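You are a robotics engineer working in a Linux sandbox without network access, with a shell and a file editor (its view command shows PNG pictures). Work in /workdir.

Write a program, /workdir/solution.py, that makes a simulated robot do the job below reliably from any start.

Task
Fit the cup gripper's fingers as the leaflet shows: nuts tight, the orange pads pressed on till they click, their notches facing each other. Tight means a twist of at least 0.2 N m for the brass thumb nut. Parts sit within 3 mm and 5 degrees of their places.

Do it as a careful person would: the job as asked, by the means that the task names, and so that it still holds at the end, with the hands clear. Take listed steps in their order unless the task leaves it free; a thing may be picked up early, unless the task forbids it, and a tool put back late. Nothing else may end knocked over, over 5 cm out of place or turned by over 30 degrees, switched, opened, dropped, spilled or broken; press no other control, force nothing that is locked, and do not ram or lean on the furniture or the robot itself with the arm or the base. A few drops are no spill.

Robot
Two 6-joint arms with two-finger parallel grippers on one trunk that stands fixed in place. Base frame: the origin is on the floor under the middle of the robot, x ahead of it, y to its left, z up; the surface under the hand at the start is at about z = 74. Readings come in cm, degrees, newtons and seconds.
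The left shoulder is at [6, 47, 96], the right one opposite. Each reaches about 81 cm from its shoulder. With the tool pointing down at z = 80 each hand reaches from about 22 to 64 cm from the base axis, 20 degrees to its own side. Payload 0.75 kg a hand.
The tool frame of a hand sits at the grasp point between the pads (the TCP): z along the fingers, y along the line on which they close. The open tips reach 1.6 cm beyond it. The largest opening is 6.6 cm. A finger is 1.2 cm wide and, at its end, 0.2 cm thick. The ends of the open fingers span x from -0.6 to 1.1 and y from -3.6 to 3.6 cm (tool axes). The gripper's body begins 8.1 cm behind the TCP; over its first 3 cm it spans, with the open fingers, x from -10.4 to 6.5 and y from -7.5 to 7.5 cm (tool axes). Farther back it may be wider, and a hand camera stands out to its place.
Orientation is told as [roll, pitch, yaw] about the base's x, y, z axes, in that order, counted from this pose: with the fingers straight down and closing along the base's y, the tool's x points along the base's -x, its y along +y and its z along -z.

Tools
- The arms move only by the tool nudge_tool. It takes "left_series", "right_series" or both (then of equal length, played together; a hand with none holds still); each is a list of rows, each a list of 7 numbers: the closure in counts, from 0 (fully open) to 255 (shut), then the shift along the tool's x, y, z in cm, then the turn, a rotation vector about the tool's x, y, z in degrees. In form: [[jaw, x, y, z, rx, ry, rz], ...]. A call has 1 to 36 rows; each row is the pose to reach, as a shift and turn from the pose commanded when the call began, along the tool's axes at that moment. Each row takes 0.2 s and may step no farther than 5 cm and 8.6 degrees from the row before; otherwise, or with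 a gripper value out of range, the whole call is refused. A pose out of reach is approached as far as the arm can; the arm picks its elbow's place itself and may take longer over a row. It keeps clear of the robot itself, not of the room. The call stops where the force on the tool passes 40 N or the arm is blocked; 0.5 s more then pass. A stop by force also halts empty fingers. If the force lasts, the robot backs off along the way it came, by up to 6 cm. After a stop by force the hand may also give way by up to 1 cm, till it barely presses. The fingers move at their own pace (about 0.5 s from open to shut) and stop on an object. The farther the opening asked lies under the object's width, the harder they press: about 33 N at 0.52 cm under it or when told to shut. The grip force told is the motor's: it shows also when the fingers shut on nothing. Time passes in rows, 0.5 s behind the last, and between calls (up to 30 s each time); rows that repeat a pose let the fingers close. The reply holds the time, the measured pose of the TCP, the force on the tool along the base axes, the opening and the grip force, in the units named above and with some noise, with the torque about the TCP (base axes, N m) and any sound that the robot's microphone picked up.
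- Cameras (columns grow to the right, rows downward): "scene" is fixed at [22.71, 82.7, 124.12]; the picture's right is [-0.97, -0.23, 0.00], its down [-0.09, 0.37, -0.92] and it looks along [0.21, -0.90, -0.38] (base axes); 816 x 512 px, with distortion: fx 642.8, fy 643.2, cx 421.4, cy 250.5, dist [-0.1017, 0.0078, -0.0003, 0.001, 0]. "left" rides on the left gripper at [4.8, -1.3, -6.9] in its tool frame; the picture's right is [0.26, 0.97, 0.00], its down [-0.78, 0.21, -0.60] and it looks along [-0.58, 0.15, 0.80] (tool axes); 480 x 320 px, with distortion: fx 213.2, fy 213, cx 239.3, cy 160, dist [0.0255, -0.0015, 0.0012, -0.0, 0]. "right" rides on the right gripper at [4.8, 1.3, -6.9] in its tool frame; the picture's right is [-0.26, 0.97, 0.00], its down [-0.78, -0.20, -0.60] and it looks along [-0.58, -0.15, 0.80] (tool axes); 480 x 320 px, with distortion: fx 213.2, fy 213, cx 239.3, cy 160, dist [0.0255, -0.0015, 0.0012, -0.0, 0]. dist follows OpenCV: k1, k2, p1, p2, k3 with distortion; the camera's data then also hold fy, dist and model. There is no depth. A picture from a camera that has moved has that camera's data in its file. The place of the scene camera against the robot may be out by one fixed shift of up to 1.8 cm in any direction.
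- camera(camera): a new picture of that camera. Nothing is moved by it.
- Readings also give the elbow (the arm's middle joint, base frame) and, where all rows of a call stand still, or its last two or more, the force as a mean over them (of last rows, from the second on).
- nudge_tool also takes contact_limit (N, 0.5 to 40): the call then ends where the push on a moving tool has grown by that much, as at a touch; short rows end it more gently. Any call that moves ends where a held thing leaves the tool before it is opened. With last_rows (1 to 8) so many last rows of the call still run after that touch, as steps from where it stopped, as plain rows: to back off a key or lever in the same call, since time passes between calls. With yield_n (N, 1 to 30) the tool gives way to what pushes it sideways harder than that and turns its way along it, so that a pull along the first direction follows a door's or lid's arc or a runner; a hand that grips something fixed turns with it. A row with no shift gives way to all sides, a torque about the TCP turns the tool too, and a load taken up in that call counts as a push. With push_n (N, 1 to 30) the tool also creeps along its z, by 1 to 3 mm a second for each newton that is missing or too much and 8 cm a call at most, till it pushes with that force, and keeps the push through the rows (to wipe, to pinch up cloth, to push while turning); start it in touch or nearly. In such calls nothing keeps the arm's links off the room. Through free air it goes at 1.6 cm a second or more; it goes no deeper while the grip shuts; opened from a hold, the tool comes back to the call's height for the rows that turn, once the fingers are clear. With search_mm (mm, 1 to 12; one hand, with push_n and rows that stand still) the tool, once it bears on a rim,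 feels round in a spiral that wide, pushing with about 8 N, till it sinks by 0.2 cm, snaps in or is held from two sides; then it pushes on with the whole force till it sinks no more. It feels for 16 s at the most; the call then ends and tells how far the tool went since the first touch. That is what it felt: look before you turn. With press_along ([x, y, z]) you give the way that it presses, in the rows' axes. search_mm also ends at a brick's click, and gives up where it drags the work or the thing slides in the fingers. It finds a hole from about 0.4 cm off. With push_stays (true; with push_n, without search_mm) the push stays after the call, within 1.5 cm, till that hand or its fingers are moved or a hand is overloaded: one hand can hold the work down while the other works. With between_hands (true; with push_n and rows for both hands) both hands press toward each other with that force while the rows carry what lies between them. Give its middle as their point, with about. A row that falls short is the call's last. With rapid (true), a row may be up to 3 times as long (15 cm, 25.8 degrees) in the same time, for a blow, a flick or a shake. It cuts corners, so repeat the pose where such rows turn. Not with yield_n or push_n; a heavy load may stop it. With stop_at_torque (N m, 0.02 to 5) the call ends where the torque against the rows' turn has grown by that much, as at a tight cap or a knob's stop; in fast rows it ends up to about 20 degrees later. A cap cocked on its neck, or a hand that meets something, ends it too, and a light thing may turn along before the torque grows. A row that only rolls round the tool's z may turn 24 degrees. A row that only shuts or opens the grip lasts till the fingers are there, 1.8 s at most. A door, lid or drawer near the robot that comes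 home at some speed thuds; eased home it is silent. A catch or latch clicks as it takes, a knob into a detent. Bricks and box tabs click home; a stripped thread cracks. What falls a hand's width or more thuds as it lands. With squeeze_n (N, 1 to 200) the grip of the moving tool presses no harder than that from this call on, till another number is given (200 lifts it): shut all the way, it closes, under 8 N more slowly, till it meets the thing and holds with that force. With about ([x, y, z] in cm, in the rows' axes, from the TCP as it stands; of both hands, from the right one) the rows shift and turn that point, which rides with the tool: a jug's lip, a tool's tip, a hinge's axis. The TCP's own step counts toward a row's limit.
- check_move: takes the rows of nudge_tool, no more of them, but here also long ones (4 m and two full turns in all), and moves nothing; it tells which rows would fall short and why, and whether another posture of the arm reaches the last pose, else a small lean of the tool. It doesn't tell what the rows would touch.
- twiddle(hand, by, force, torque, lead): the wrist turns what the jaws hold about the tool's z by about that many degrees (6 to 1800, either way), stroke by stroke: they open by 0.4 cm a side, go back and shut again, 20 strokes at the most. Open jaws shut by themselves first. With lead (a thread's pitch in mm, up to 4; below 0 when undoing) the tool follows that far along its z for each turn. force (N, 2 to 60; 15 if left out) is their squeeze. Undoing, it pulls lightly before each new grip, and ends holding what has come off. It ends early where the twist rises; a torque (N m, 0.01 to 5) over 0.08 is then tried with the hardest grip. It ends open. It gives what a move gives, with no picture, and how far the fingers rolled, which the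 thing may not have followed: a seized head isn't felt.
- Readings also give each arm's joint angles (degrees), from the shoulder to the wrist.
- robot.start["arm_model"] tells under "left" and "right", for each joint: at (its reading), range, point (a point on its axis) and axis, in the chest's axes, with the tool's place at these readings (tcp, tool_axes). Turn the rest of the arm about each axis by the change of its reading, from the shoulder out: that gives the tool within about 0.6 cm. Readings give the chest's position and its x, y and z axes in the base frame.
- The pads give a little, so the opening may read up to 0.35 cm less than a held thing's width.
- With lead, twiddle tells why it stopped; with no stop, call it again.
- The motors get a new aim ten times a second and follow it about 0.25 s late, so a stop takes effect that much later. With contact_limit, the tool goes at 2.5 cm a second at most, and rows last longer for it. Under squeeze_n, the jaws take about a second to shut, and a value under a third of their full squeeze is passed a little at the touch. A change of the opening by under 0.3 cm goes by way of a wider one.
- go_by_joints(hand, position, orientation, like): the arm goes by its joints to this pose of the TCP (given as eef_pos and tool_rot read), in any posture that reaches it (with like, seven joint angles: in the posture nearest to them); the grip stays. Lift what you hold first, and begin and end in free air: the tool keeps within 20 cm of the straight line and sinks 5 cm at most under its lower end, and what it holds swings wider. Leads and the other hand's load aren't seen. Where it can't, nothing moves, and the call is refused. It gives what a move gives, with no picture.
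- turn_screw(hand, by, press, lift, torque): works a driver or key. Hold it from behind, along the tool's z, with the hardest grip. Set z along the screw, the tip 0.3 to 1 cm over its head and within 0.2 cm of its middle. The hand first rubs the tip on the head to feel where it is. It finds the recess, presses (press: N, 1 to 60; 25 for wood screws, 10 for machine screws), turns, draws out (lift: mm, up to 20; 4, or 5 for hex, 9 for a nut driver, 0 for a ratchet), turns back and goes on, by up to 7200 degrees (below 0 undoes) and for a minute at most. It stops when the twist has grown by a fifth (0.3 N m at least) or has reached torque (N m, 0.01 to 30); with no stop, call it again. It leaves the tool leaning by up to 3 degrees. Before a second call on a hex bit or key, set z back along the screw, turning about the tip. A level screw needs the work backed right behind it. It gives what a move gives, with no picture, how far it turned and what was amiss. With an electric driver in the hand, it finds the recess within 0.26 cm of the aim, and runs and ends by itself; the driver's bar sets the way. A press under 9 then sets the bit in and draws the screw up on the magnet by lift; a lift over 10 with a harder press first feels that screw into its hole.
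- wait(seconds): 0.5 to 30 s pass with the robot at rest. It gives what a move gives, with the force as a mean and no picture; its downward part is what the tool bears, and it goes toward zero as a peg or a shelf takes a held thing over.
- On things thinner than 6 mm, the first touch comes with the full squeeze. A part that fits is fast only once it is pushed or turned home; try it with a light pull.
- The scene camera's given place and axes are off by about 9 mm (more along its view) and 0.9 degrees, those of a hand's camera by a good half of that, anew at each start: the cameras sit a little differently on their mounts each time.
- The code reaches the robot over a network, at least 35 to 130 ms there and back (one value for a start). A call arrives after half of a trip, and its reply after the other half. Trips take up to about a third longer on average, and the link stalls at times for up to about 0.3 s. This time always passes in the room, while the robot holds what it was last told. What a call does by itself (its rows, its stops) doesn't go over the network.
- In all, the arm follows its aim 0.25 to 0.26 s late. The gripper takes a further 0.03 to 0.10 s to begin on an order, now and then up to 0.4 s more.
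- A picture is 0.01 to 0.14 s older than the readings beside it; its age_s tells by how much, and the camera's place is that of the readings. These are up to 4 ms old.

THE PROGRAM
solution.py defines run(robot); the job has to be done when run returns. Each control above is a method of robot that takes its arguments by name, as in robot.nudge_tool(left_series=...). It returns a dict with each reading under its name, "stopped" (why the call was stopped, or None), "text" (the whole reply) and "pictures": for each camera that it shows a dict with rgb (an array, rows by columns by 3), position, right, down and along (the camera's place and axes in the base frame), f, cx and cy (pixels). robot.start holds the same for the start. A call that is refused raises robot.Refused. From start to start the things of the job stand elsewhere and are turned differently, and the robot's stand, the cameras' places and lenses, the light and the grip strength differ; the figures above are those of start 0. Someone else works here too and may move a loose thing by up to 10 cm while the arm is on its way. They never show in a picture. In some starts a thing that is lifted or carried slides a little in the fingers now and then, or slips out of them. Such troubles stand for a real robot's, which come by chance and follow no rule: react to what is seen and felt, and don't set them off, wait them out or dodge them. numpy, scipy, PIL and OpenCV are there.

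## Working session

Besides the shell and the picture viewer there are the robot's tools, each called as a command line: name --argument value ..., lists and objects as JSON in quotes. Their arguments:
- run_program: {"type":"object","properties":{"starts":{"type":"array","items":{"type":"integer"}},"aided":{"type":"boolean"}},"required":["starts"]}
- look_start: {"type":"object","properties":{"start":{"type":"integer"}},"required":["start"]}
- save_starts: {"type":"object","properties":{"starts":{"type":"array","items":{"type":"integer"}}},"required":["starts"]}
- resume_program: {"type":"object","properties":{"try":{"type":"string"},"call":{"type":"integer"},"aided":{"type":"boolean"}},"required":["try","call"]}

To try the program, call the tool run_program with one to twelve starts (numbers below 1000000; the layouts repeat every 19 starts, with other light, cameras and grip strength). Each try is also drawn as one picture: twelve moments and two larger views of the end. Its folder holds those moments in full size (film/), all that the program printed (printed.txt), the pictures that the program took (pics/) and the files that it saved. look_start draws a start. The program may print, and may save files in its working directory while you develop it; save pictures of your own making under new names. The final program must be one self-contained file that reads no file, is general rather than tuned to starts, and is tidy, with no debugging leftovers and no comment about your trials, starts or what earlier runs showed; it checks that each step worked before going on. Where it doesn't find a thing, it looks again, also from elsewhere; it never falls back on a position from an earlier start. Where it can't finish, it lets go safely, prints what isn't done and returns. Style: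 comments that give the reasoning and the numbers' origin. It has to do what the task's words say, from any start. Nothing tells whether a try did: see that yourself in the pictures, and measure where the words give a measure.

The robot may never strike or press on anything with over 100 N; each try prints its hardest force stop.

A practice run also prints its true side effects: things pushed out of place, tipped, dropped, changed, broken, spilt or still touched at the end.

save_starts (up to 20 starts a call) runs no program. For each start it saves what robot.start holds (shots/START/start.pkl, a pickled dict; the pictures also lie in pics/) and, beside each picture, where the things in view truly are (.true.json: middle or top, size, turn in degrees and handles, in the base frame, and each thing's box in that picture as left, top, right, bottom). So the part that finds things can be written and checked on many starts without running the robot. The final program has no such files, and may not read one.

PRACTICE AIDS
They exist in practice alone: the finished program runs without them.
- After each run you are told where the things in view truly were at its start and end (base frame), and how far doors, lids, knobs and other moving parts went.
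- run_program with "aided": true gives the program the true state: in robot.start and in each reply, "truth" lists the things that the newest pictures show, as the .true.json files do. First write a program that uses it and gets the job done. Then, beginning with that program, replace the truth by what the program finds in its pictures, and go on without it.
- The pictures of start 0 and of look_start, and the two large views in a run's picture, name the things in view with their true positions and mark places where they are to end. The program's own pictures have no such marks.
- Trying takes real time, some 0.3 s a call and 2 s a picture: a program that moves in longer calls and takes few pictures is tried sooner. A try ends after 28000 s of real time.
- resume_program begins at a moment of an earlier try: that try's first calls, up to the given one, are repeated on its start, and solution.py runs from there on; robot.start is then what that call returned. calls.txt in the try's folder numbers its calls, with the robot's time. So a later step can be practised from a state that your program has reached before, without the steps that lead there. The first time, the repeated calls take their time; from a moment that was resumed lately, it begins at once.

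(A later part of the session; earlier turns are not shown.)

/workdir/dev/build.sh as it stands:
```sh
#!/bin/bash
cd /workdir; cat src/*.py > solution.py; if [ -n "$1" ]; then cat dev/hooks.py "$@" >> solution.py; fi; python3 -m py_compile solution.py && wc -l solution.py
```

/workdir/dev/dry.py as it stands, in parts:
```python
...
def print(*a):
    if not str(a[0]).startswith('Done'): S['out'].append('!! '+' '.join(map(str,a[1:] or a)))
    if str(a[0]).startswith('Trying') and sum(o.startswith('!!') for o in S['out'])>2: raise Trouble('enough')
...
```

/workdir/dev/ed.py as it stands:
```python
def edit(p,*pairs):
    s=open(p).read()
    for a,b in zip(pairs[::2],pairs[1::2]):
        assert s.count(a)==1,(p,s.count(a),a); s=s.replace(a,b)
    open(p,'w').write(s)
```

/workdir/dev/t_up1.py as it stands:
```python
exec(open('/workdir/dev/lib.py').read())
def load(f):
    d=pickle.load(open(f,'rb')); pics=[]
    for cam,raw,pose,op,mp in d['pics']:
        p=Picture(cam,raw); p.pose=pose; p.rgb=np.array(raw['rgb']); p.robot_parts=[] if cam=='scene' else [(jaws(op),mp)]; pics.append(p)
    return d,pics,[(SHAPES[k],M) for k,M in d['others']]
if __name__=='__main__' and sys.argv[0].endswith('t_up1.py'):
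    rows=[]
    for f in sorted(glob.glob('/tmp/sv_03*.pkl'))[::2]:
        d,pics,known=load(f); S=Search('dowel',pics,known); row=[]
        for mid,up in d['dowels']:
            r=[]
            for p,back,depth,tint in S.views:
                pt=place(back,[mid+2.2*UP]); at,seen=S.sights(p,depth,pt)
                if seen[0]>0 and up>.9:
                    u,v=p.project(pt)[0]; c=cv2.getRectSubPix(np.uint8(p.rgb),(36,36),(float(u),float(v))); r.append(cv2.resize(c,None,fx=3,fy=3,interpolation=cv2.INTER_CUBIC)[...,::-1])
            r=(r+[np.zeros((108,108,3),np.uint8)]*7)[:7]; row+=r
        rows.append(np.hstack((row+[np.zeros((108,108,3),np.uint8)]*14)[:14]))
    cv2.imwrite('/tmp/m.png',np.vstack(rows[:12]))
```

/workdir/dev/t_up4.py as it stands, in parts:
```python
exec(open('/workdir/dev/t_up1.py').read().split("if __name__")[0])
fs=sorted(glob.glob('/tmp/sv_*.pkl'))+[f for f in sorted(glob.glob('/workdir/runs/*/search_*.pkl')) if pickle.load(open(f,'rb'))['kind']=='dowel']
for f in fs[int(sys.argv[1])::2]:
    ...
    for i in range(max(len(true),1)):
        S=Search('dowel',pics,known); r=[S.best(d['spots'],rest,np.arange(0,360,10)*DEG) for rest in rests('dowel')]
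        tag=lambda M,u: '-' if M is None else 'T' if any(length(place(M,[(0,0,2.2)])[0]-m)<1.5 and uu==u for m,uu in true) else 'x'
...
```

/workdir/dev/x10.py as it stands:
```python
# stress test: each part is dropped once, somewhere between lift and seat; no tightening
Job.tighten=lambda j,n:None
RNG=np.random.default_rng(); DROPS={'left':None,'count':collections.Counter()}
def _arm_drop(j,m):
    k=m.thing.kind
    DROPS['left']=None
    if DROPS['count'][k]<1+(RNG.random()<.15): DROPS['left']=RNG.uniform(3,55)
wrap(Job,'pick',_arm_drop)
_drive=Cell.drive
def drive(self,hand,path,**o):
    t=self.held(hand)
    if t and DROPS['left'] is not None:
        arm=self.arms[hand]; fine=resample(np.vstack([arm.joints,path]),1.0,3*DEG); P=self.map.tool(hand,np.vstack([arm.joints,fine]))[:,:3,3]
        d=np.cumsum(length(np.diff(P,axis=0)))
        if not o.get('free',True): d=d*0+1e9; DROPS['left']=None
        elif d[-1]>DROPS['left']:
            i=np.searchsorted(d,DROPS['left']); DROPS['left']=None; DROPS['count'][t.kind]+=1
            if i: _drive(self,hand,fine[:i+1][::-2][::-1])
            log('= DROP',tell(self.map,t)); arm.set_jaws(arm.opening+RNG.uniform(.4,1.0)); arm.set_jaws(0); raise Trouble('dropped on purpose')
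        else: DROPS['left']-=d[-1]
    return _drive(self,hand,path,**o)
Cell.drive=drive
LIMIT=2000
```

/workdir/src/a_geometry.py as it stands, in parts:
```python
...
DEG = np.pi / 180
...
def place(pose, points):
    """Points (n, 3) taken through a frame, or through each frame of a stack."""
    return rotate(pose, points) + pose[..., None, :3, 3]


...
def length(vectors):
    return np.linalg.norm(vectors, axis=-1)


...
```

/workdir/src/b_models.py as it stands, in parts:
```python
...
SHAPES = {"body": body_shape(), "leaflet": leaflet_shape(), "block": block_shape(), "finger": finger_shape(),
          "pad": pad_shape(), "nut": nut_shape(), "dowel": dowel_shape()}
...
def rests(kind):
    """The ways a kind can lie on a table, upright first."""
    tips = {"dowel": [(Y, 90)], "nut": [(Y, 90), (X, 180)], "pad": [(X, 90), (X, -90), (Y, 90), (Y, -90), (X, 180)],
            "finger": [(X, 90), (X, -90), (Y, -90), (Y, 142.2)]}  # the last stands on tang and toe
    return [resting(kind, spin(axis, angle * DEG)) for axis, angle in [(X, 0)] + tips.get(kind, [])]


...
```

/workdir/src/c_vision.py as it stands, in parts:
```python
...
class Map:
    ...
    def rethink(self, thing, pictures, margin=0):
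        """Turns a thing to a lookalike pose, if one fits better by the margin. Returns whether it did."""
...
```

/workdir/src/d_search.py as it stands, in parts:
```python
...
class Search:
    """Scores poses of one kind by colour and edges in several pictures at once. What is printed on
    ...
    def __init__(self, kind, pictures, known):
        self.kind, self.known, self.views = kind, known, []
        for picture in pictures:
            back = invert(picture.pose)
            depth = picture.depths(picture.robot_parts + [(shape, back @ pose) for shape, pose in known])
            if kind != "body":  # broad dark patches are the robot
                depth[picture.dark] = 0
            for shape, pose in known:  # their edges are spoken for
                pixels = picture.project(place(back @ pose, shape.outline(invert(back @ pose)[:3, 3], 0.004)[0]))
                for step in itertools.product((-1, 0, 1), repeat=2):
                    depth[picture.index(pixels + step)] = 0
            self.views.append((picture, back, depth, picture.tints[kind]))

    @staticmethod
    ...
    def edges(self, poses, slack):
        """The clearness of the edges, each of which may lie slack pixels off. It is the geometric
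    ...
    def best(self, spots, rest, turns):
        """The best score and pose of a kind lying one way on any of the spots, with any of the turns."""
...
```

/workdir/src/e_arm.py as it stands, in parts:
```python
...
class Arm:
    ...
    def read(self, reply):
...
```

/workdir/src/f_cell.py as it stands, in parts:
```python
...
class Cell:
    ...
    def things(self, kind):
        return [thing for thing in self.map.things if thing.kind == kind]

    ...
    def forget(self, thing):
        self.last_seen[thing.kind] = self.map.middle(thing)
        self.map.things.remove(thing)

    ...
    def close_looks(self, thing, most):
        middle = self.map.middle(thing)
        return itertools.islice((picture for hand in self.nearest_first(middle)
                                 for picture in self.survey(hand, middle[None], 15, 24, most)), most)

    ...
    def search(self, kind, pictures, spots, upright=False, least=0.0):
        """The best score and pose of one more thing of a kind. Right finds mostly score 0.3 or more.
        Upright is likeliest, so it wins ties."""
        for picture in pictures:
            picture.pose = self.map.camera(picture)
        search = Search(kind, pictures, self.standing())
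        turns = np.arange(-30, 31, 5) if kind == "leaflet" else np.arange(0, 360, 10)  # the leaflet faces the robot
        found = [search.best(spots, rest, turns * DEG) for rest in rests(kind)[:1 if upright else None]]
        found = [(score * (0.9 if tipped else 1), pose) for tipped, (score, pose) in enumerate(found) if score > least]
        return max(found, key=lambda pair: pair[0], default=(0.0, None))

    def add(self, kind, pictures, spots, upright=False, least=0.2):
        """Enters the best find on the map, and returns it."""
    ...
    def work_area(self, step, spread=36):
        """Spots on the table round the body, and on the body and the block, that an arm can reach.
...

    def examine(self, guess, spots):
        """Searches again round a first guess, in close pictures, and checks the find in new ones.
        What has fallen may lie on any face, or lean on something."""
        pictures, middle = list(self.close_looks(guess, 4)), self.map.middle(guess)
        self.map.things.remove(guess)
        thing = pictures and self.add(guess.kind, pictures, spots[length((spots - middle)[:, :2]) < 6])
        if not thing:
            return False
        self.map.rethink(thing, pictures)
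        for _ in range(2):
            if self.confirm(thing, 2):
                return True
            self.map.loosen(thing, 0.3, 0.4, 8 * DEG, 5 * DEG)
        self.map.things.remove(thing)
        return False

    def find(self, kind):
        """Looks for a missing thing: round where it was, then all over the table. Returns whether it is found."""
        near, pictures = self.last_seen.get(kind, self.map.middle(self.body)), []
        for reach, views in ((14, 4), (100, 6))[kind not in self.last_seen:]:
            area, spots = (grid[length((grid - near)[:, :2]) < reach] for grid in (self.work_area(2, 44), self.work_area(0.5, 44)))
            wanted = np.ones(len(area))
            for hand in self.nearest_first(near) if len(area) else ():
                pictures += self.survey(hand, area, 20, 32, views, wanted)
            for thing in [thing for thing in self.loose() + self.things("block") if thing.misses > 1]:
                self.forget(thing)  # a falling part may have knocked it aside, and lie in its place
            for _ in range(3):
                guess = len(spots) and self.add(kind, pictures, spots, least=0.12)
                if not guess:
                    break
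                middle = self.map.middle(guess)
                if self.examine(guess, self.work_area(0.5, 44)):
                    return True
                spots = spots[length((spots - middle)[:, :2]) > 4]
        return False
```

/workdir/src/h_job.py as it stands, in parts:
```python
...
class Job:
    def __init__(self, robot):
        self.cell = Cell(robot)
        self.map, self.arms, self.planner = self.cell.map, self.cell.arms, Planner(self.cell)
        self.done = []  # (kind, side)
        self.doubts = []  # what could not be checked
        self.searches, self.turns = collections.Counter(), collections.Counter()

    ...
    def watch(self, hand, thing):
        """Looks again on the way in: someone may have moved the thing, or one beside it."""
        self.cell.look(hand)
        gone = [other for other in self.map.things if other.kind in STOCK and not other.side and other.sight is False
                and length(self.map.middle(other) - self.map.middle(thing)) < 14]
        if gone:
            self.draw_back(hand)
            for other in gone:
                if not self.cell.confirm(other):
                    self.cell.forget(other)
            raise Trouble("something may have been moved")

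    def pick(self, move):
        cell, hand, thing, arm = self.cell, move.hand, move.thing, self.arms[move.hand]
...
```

View /tmp/m.png

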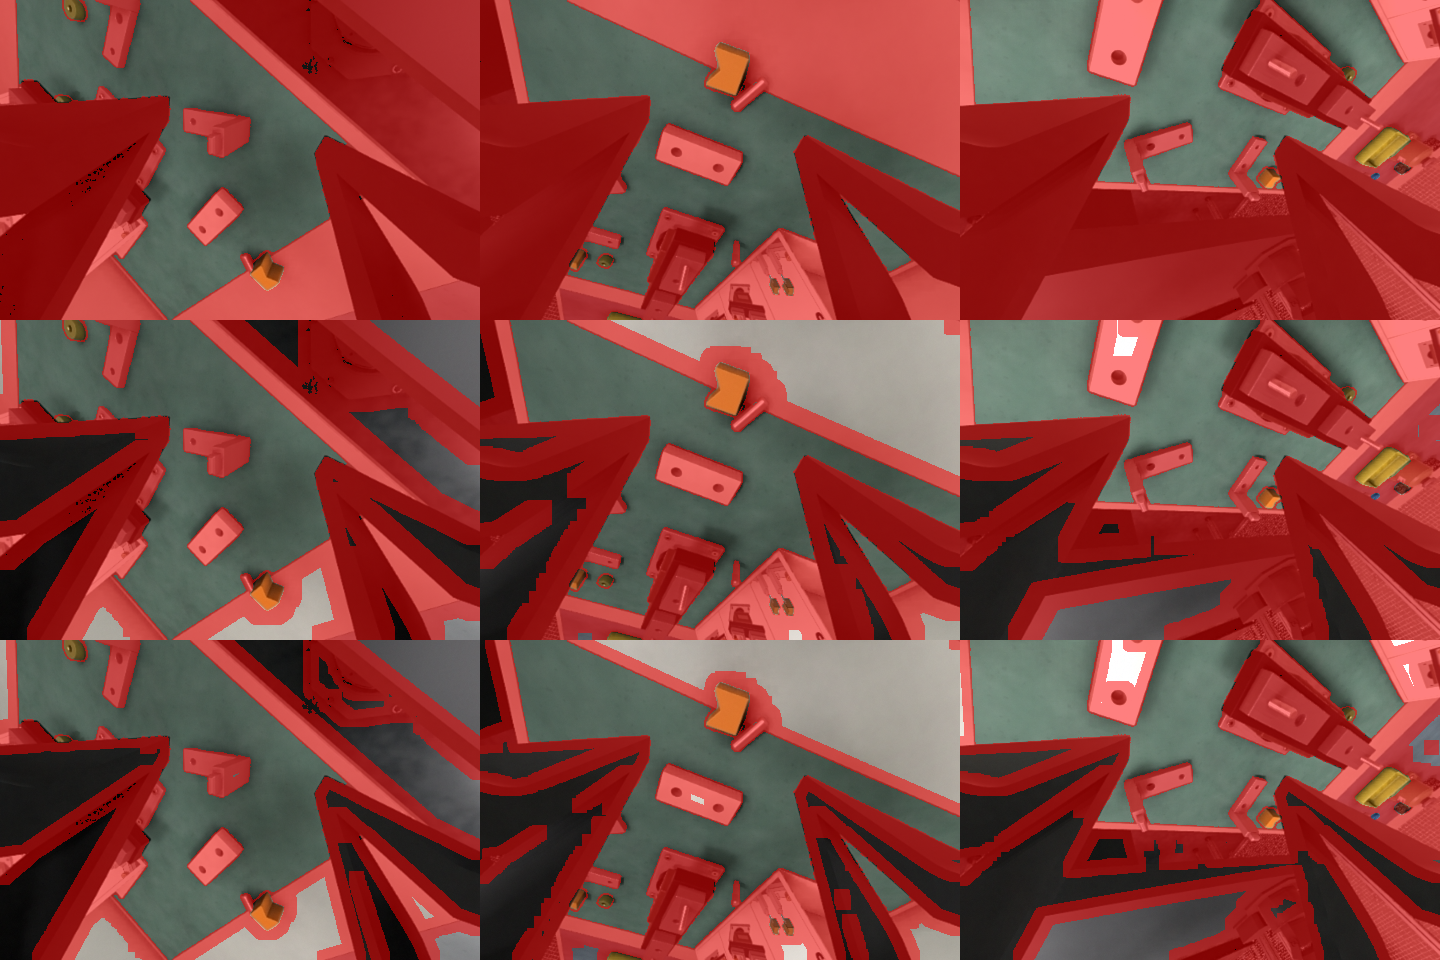

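```bash
cd /workdir; cat > /tmp/e.py <<'E'
exec(open('/workdir/dev/ed.py').read())
edit('/workdir/src/d_search.py','''            self.views.append((picture, back, depth, picture.tints[kind]))
''','''            tint = picture.tints[kind]
            if kind in ("finger", "dowel"):  # the bare table looks like steel too, but has no edges within 1 cm
                tint = tint & (cv2.dilate(picture.edges.max(0), np.ones((21, 21))) > 80)
            self.views.append((picture, back, depth, tint))
''')
edit('/workdir/src/f_cell.py','''        turns = np.arange(-30, 31, 5) if kind == "leaflet" else np.arange(0, 360, 10)  # the leaflet faces the robot
        found = [search.best(spots, rest, turns * DEG) for rest in rests(kind)[:1 if upright else None]]
''','''        # The leaflet faces the robot, and a dowel's ends are alike.
        turns = DEG * np.arange(*{"leaflet": (-30, 31, 5), "dowel": (0, 180, 10)}.get(kind, (0, 360, 10)))
        found = [search.best(spots, rest, turns) for rest in rests(kind)[:1 if upright else None]]
''')
E
python3 /tmp/e.py; sed -i "s/np.arange(0,360,10)/np.arange(0,180,10)/; s/sorted(glob.glob('\/tmp\/sv_\*.pkl'))+/[f for f in sorted(glob.glob('\/tmp\/sv_*.pkl')) if f[-6:-4] in '35 50 59 64 72 77 78 80 86 88 89 54 68']+/" dev/t_up4.py
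(python3 dev/t_up4.py 0 > /tmp/u0.txt 2>&1 & python3 dev/t_up4.py 1 > /tmp/u1.txt 2>&1; wait); sort /tmp/u0.txt /tmp/u1.txt | paste - - - | cut -c1-200
```

```text
026_20/066 L U0.13x L0.42T 5s	026_20/073 L U0.12x L0.40T 1s	026_22/099 L U0.13x L0.37T 4s
026_22/102 L U0.33x L0.27T 0s	026_25/064 . U0.11x L0.16x 5s	026_25/070 . U0.14x L0.13x 2s
026_25/089 . U0.11x L0.16x 5s	026_25/093 . U0.17x L0.14x 1s	026_28/060 L U0.15x L0.12x 4s
026_28/068 . U0.12x L0.14x 2s	026_32/536 . U0.21x L0.12x 3s	026_32/544 . U0.11x L0.15x 2s
026_32/562 . U0.21x L0.12x 3s	026_32/570 . U0.11x L0.19x 2s	026_32/581 . U0.21x L0.11x 2s
026_32/590 . U0.19x L0.14x 2s	026_32/629 LU U0.31T L0.12x ; U0.19x L0.12x 25s	026_32/638 . U0.08x L0.11x 2s
026_32/655 LU U0.31T L0.38T ; U0.31T L0.12x 26s	026_32/665 U U0.41T L0.04x 2s	026_35 UU U0.33T L0.11x ; U0.26T L0.11x 18s
026_35/063 . U0.13x L0.14x 4s	026_35/070 . U0.09x L0.15x 2s	026_37/054 L U0.13x L0.41T 3s
026_37/064 L U0.13x L0.39T 2s	027_43/061 U U0.41T L0.14x 3s	027_43/069 U U0.43T L0.06x 2s
027_54 UU U0.36T L0.13x ; U0.32T L0.13x 17s	028_50 LU U0.35T L0.35T ; U0.35T L0.12x 17s	030_59 LU U0.46T L0.35T ; U0.11x L0.35T 17s
030_64 UU U0.46T L0.11x ; U0.31T L0.11x 16s	030_68 UU U0.58T L0.14x ; U0.34T L0.14x 17s	030_68/070 L U0.15x L0.43T 2s
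030_68/079 L U0.02x L0.36T 2s	030_72 UU U0.45T L0.15x ; U0.26T L0.15x 17s	032_77 UU U0.42T L0.12x ; U0.31T L0.12x 13s
032_78 LU U0.44T L0.30T ; U0.20x L0.29T 16s	032_80 UU U0.41T L0.15x ; U0.23T L0.15x 18s	033_83/059 U U0.44T L0.21x 9s
033_83/070 U U0.31T L0.10x 2s	033_83/153 U U0.64T L0.16x 4s	033_83/163 U U0.55T L0.16x 2s
033_84/065 L U0.10x L0.40T 3s	033_84/074 L U0.09x L0.35T 2s	033_86 UU U0.31T L0.14x ; U0.26T L0.14x 17s
033_86/059 L U0.18x L0.15x 3s	033_86/066 L U0.22x L0.20T 2s	033_86/096 L U0.21x L0.39T 4s
033_86/099 L U0.05x L0.27T 0s	033_87/063 . U0.11x L0.17x 3s	033_87/071 . U0.11x L0.11x 3s
033_87/081 . U0.11x L0.12x 3s	033_87/089 . U0.01x L0.06x 2s	033_87/111 L U0.11x L0.40T 13s
033_87/122 . U0.12x L0.12x 2s	033_87/140 L U0.11x L0.40T 13s	033_87/149 . U0.13x L0.11x 2s
033_87/214 . U0.12x L0.13x 4s	033_87/222 . U0.15x L0.15x 2s	033_87/239 . U0.14x L0.12x 4s
033_87/250 . U0.10x L0.12x 2s	033_88 LU U0.47T L0.33T ; U0.11x L0.33T 18s	033_88/099 L U0.12x L0.36T 3s
033_88/107 L U0.08x L0.29T 2s	033_89 UU U0.39T L0.12x ; U0.35T L0.12x 17s	033_89/060 L U0.11x L0.44T 3s
033_89/066 L U0.02x L0.39T 1s	033_90/069 L U0.09x L0.41T 4s	033_90/075 L U0.06x L0.36T 2s
033_91/057 U U0.33T L0.11x 3s	033_91/081 U U0.33T L0.12x 11s	033_91/090 . U0.11x L0.12x 2s
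033_91/106 U U0.35T L0.12x 12s	033_91/109 U U0.35T L0.12x 12s	033_91/117 . U0.09x L0.16x 2s
033_91/167 L U0.06x L0.33T 4s	033_91/174 L U0.17x L0.36T 1s	033_91/189 . U0.20x L0.14x 3s
033_91/198 . U0.14x L0.13x 2s	033_91/215 . U0.17x L0.14x 2s	033_91/221 . U0.12x L0.12x 2s
033_91/234 . U0.20x L0.08x 3s	033_91/242 . U0.10x L0.14x 1s	033_91/263 U U0.31T L0.12x 11s
033_91/272 U U0.31T L0.12x 12s	033_91/278 . U0.16x L0.14x 1s	033_91/318 L U0.10x L0.41T 4s
033_91/328 L U0.11x L0.38T 2s		
```

```bash
cd /workdir; cat > /tmp/e.py <<'E'
exec(open('/workdir/dev/ed.py').read())
edit('/workdir/src/f_cell.py','''        # The leaflet faces the robot, and a dowel's ends are alike.
        turns = DEG * np.arange(*{"leaflet": (-30, 31, 5), "dowel": (0, 180, 10)}.get(kind, (0, 360, 10)))
        found = [search.best(spots, rest, turns) for rest in rests(kind)[:1 if upright else None]]
''','''        turns = np.arange(-30, 31, 5) if kind == "leaflet" else np.arange(0, 360, 10)  # the leaflet faces the robot
        found = [search.best(spots, rest, turns * DEG) for rest in rests(kind)[:1 if upright else None]]
''',
'''    def examine(self, guess, spots):
        """Searches again round a first guess, in close pictures, and checks the find in new ones.
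        What has fallen may lie on any face, or lean on something."""
        pictures, middle = list(self.close_looks(guess, 4)), self.map.middle(guess)
        self.map.things.remove(guess)
        thing = pictures and self.add(guess.kind, pictures, spots[length((spots - middle)[:, :2]) < 6])
        if not thing:
            return False
        self.map.rethink(thing, pictures)
''','''    def examine(self, guess, earlier, spots):
        """Searches again round a first guess, in close pictures (and the earlier ones, if there are few),
        and checks the find in new ones. What has fallen may lie on any face, or lean on something."""
        close, middle = list(self.close_looks(guess, 4)), self.map.middle(guess)
        self.map.things.remove(guess)
        thing = close and self.add(guess.kind, close + earlier * (len(close) < 3), spots[length((spots - middle)[:, :2]) < 6])
        if not thing:
            return False
        self.map.rethink(thing, close)
''','self.examine(guess, self.work_area(0.5, 44))','self.examine(guess, pictures, self.work_area(0.5, 44))')
E
python3 /tmp/e.py; cat > /tmp/a.py <<'E'
exec(open('/workdir/dev/t_up1.py').read().split("if __name__")[0])
for f in sys.argv[1:]:
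    d,pics,known=load('/workdir/runs/%s.pkl'%f); S=Search(d['kind'],pics,known); t0=time.process_time()
    r=[S.best(d['spots'],rest,np.arange(0,360,10)*DEG) for rest in rests(d['kind'])]
    print(f,[(round(float(s),2),None if M is None else place(M,[SHAPES[d['kind']].middle])[0].round(1).tolist()) for s,M in r],[(x['centre'],x['tilt']) for x in d['truth']],'%.0fs'%(time.process_time()-t0))
E
python3 /tmp/a.py 033_start87/search_111 033_start87/search_140 026_start32/search_629 026_start32/search_655 026_start22/search_099 & python3 /tmp/a.py 033_start89/search_207 026_start24/search_206 026_start20/search_073; wait; grep -h "search finger" runs/033_start89/log.txt runs/026_start24/log.txt
```

```text
033_start89/search_207 [(0.43, [29.6, -4.3, 78.0]), (0.2, [45.0, -4.4, 76.2]), (0.18, [17.9, -40.0, 75.6]), (0.19, [20.8, -37.2, 78.8]), (0.23, [30.2, -3.4, 74.7])] [([40.6, -32.9, 78.0], 0), ([29.2, -4.0, 78.0], 0)] 24s
026_start24/search_206 [(0.2, [28.9, -14.9, 78.0]), (0.29, [26.3, -29.1, 75.6]), (0.32, [26.4, -34.4, 75.6]), (0.27, [26.5, -26.7, 78.8]), (0.25, [27.5, -32.6, 74.7])] [([55.3, -4.2, 88.0], 0), ([68.2, -9.1, 78.8], 90)] 17s
026_start20/search_073 [(0.12, [49.3, 5.9, 76.8]), (0.51, [51.3, 1.9, 74.6])] [([50.5, 2.0, 74.6], 90), ([32.6, 32.9, 76.2], 0)] 1s
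033_start87/search_111 [(0.11, [45.3, -12.6, 76.8]), (0.44, [49.3, 19.0, 74.6])] [([59.4, -6.8, 76.2], 0), ([49.2, 19.1, 74.6], 90)] 12s
033_start87/search_140 [(0.11, [45.2, -12.6, 76.8]), (0.45, [49.3, 18.9, 74.6])] [([59.4, -6.8, 76.2], 0), ([49.2, 19.1, 74.6], 90)] 11s
026_start32/search_629 [(0.31, [26.7, 7.0, 76.2]), (0.13, [22.5, -36.4, 74.6])] [([52.8, 8.2, 74.6], 90), ([26.0, 7.0, 76.2], 0)] 9s
026_start32/search_655 [(0.31, [26.8, 7.0, 76.2]), (0.12, [22.5, -36.3, 74.6])] [([52.8, 8.2, 74.6], 90), ([26.0, 7.0, 76.2], 0)] 9s
026_start22/search_099 [(0.13, [55.1, -3.1, 76.8]), (0.48, [61.7, -4.4, 74.6])] [([61.4, -4.7, 74.6], 90), ([50.3, 4.2, 84.6], 0)] 4s
[28 45]   search finger 0.49 (array([35.2 ,  8.95, 78.  ]), array([0., 0., 1.]))
[28 45]   search finger 0.41 (array([ 40.99, -33.6 ,  78.  ]), array([0., 0., 1.]))
[185 354]   search finger 0.18 (array([44.47, -2.94, 76.2 ]), array([0., 1., 0.]))
[185 354]   search finger 0.18 (array([47.09,  0.91, 76.2 ]), array([0., 1., 0.]))
[185 354]   search finger 0.17 (array([44.62,  0.99, 76.2 ]), array([ 0., -1.,  0.]))
[207 397]   search finger 0.43 (array([29.54, -4.32, 78.  ]), array([0., 0., 1.]))
[216 440]   search finger 0.55 (array([29.62, -4.36, 78.  ]), array([0., 0., 1.]))
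[30 46]   search finger 0.53 (array([ 45.26, -19.11,  78.  ]), array([0., 0., 1.]))
[30 46]   search finger 0.49 (array([ 61.39, -27.54,  78.  ]), array([0., 0., 1.]))
[185 317]   search finger 0.20 (array([ 54.75, -15.25,  76.2 ]), array([0., 1., 0.]))
[185 317]   search finger 0.20 (array([ 54.69, -15.33,  76.2 ]), array([0., 1., 0.]))
[185 317]   search finger 0.19 (array([ 54.79, -13.13,  76.2 ]), array([0., 1., 0.]))
[206 367]   search finger 0.44 (array([68.75, -8.82, 78.85]), array([1., 0., 0.]))
[206 367]   search finger 0.24 (array([26.44, -7.76, 78.85]), array([1., 0., 0.]))
[216 424]   search finger 0.14 (array([24.89, -6.3 , 75.6 ]), array([ 0., -1.,  0.]))
[234 470]   search finger 0.33 (array([68.76, -8.32, 78.85]), array([1., 0., 0.]))
[253 530]   search finger 0.24 (array([69.03, -8.81, 78.85]), array([1., 0., 0.]))
[253 530]   search finger 0.23 (array([68.92, -8.91, 78.85]), array([1., 0., 0.]))
[253 530]   search finger 0.23 (array([68.98, -8.76, 78.85]), array([1., 0., 0.]))
[275 580]   search finger 0.45 (array([68.75, -8.89, 78.85]), array([1., 0., 0.]))
[281 622]   search finger 0.46 (array([68.75, -8.7 , 78.85]), array([1., 0., 0.]))
```

```bash
cd /workdir; cat > /tmp/e.py <<'E'
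exec(open('/workdir/dev/ed.py').read())
edit('/workdir/src/f_cell.py','''        turns = np.arange(-30, 31, 5) if kind == "leaflet" else np.arange(0, 360, 10)  # the leaflet faces the robot
        found = [search.best(spots, rest, turns * DEG) for rest in rests(kind)[:1 if upright else None]]
''','''        # The leaflet faces the robot, and a dowel's ends are alike.
        turns = DEG * np.arange(*{"leaflet": (-30, 31, 5), "dowel": (0, 180, 10)}.get(kind, (0, 360, 10)))
        found = [search.best(spots, rest, turns) for rest in rests(kind)[:1 if upright else None]]
''')
E
python3 /tmp/e.py; for r in runs/03[023]_*; do grep -H -B6 "something may have been moved" $r/log.txt | grep -E "confirm|forget" | sed -E 's/runs.//; s/.log.txt//; s/ +/ /g' | cut -c1-140; done; echo; cat runs/031_*/printed.txt | sort | uniq -c
```

```text
030_start67-[506 897] = confirm False pad [31.05 -0.6 75.53] [ -0.1 -0.2 123.3]
030_start67-[506 897] = forget pad [31.05 -0.6 75.53] [ -0.1 -0.2 123.3]
032_start80-[96 188] = confirm True finger [ 40.54 -24.33 77.99] [ 0.2 0.2 155.6] TRUE [40.2, -24.6, 78.0] 156.0 0
033_start83-[326 672] = confirm True nut [47.72 -7.74 74.78] [-0.3 -0.4 0. ] TRUE [47.9, -8.5, 74.8] -122.0 0
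033_start83-[336 689] = confirm True nut [47.72 -7.75 74.78] [-0.3 -0.4 0. ] TRUE [47.9, -8.5, 74.8] -122.0 0
033_start83-[346 709] = confirm True nut [47.71 -7.75 74.78] [-0.3 -0.4 0. ] TRUE [47.9, -8.5, 74.8] -122.0 0
033_start83-[357 730] = confirm True nut [47.71 -7.74 74.78] [-0.4 -0.4 0. ] TRUE [47.9, -8.5, 74.8] -122.0 0
033_start83-[366 743] = confirm True nut [47.71 -7.75 74.79] [-0.4 -0.4 0. ] TRUE [47.9, -8.5, 74.8] -122.0 0
033_start83-[412 817] = confirm False nut [47.69 -7.75 74.79] [-0.5 -0.4 0. ]
033_start83-[412 817] = forget nut [47.69 -7.75 74.79] [-0.5 -0.4 0. ]
033_start84-[405 718] = confirm False pad [ 55.1 -20. 75.48] [ -0.1 -0. -36.9]
033_start84-[405 718] = forget pad [ 55.1 -20. 75.48] [ -0.1 -0. -36.9]
033_start85-[224 455] = confirm True nut [ 42.24 -22.6 74.77] [-0.2 -0.1 0. ] TRUE [41.6, -22.6, 74.8] 156.0 0
033_start86-[83 222] = confirm False dowel [45.75 6.93 76.19] [ 0. -0. -0.] TRUE [45.2, 5.3, 74.6] 164.0 90
033_start86-[83 222] = forget dowel [45.75 6.93 76.19] [ 0. -0. -0.] TRUE [45.2, 5.3, 74.6] 164.0 90
033_start89-[472 888] = confirm True block [42.35 19.14 75.02] [ -0.1 0.3 179.7] TRUE [41.8, 19.7, 75.1] -91.0 0
033_start91-[344 851] = confirm True dowel [46.51 -1.93 76.78] [-0. 0.1 0. ]
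033_start91-[353 893] = confirm True dowel [46.51 -1.93 76.78] [-0. 0.1 0. ]
033_start91-[364 943] = confirm True dowel [46.51 -1.93 76.78] [-0. 0.1 -0. ]
033_start91-[373 986] = confirm True dowel [46.5 -1.93 76.79] [-0.1 0. 0. ]
033_start91-[383 1031] = confirm True dowel [46.5 -1.93 76.79] [-0.1 0. 0. ]
033_start91-[392 1076] = confirm True dowel [46.51 -1.93 76.78] [-0. 0. 0.]
033_start91-[402 1120] = confirm True dowel [46.51 -1.93 76.78] [-0. 0. 0.]
033_start91-[414 1168] = confirm True finger [35.49 -6.35 77.99] [-0.1 0.1 59.2] TRUE [35.5, -6.7, 78.0] 59.0 0

     10 Done: dowels and fingers seated, nuts tightened, pads clicked on.
      2 Trying again, since something may have been moved
      1 Trying again, since the finger doesn't go on
      1 Trying again, since the pad is not where it was
```

```bash
cd /workdir; awk '{n=substr($1,2)+0} (n>=326 && n<=368)' runs/033_start83/log.txt | grep -v nudge | cut -c1-170; ls runs/033_start83/fit_3[3-6]*
```

```text
[326 672]   pic l bo:216/0.84/0.8/2.4 FI:161/0.89/0.5/3.6
[326 672] = confirm True nut  [47.72 -7.74 74.78] [-0.3 -0.4  0. ] TRUE [47.9, -8.5, 74.8] -122.0 0
[326 672] !! Trying again, since something may have been moved
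[326 672] !! at watch < pick < g < g < advance < g < adv < work
[326 672] == advance finger cpu 191
[326 672] = pick left finger  [44.86  4.4  78.02] [ 0.   0.1 86.8] TRUE [45.4, 3.7, 78.0] 86.0 0 cost 2.2 pinch [-4.17  0.    5.3 ] 1.4 lean 37 skew 0 station None
[329 679]   pic l bo:163/0.71/1.0/1.4 FI:212/0.85/1.6/1.2 nu:57/0.20/0.3/0.3
[332 682]   pic l bo:169/0.65/0.5/0.3 FI:221/0.84/1.8/0.9 nu:63/0.25/0.3/0.2
[336 689]   pic l bo:159/0.88/1.0/0.9 le:13/0.46/12.8/0.1
[336 689] = confirm True nut  [47.72 -7.75 74.78] [-0.3 -0.4  0. ] TRUE [47.9, -8.5, 74.8] -122.0 0
[336 689] !! Trying again, since something may have been moved
[336 689] !! at watch < pick < g < g < advance < g < adv < work
[336 689] == advance finger cpu 192
[336 689] = pick left finger  [44.77  4.41 77.99] [ 0.2  0.1 86.8] TRUE [45.4, 3.7, 78.0] 86.0 0 cost 1.6 pinch [-4.17  0.    5.3 ] 1.4 lean 30 skew 0 station None
[338 694]   pic l bo:142/0.89/0.9/1.1 FI:215/0.86/1.7/0.5 nu:60/0.29/0.3/0.4
[341 696]   pic l bo:151/0.86/0.5/1.7 FI:209/0.87/1.8/0.4 nu:63/0.23/0.3/0.3
[346 709]   pic r bo:144/0.69/1.3/2.0 le:16/0.12/13.9/0.2 FI:12/0.38/0.5/1.2 FI:12/0.83/5.1/0.5
[346 709] = confirm True nut  [47.71 -7.75 74.78] [-0.3 -0.4  0. ] TRUE [47.9, -8.5, 74.8] -122.0 0
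[346 709] !! Trying again, since something may have been moved
[346 709] !! at watch < pick < g < g < advance < g < adv < work
[346 709] == advance finger cpu 194
[346 709] = pick left finger  [44.81  4.42 77.98] [ 0.3  0.1 86.8] TRUE [45.4, 3.7, 78.0] 86.0 0 cost 2.3 pinch [-4.17  0.    5.3 ] 1.4 lean 22 skew 0 station None
[351 721]   pic l bo:116/0.75/0.9/1.0 FI:187/0.81/7.6/0.3 FI:188/0.81/10.7/0.3 nu:58/0.48/0.4/1.3
[353 724]   pic l bo:139/0.80/0.6/0.7 FI:199/0.88/1.8/0.5 nu:63/0.36/0.3/0.8
[357 730]   pic l bo:147/0.79/0.9/1.4 FI:94/0.73/0.7/2.9 FI:93/0.80/9.3/0.7
[357 730] = confirm True nut  [47.71 -7.74 74.78] [-0.4 -0.4  0. ] TRUE [47.9, -8.5, 74.8] -122.0 0
[357 730] !! Trying again, since something may have been moved
[357 730] !! at watch < pick < g < g < advance < g < adv < work
[357 730] == advance finger cpu 198
[357 730] = pick left finger  [44.93  4.4  77.96] [ 0.2  0.1 86.9] TRUE [45.4, 3.7, 78.0] 86.0 0 cost 2.1 pinch [-4.17  0.    5.3 ] 1.4 lean 30 skew 0 station None
[359 735]   pic l bo:165/0.72/0.9/1.6 FI:199/0.86/1.6/1.0 nu:25/0.40/0.4/0.4 nu:58/0.38/0.3/0.7
[362 737]   pic l bo:142/0.64/0.5/1.4 FI:231/0.86/1.9/0.5 nu:66/0.37/0.3/1.1
[366 743]   pic l bo:99/0.84/1.2/1.5 FI:82/0.78/0.7/3.3 FI:81/0.81/9.1/0.8
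[366 743] = confirm True nut  [47.71 -7.75 74.79] [-0.4 -0.4  0. ] TRUE [47.9, -8.5, 74.8] -122.0 0
[366 743] !! Trying again, since something may have been moved
[366 743] !! at watch < pick < g < g < advance < g < adv < work
[366 743] == advance finger cpu 199
[366 743] = pick left finger  [44.9   4.41 77.92] [ 0.2  0.  87. ] TRUE [45.4, 3.7, 78.0] 86.0 0 cost 3.1 pinch [-4.17  0.    5.3 ] 1.4 lean 30 skew 0 station None
[368 747]   pic l bo:149/0.86/0.8/3.0 FI:211/0.85/1.6/1.0
runs/033_start83/fit_332_left.jpg
runs/033_start83/fit_336_left.jpg
runs/033_start83/fit_338_left.jpg
runs/033_start83/fit_341_left.jpg
runs/033_start83/fit_346_right.jpg
runs/033_start83/fit_351_left.jpg
runs/033_start83/fit_353_left.jpg
runs/033_start83/fit_357_left.jpg
runs/033_start83/fit_359_left.jpg
runs/033_start83/fit_362_left.jpg
runs/033_start83/fit_366_left.jpg
runs/033_start83/fit_368_left.jpg
```

```bash
cd /workdir; cat > /tmp/e.py <<'E'
exec(open('/workdir/dev/ed.py').read())
edit('/workdir/src/h_job.py','''        self.searches, self.turns''','''        self.false_alarms = set()  # (thing, neighbour that shows badly from over it)
        self.searches, self.turns''',
'''                and length(self.map.middle(other) - self.map.middle(thing)) < 14]''','''                and length(self.map.middle(other) - self.map.middle(thing)) < 14 and (thing, other) not in self.false_alarms]''',
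'''                    self.cell.forget(other)
''','''                    self.cell.forget(other)
                elif other is not thing:
                    self.false_alarms.add((thing, other))
''')
E
python3 /tmp/e.py; dev/build.sh dev/x10.py
```

```text
2175 solution.py
```

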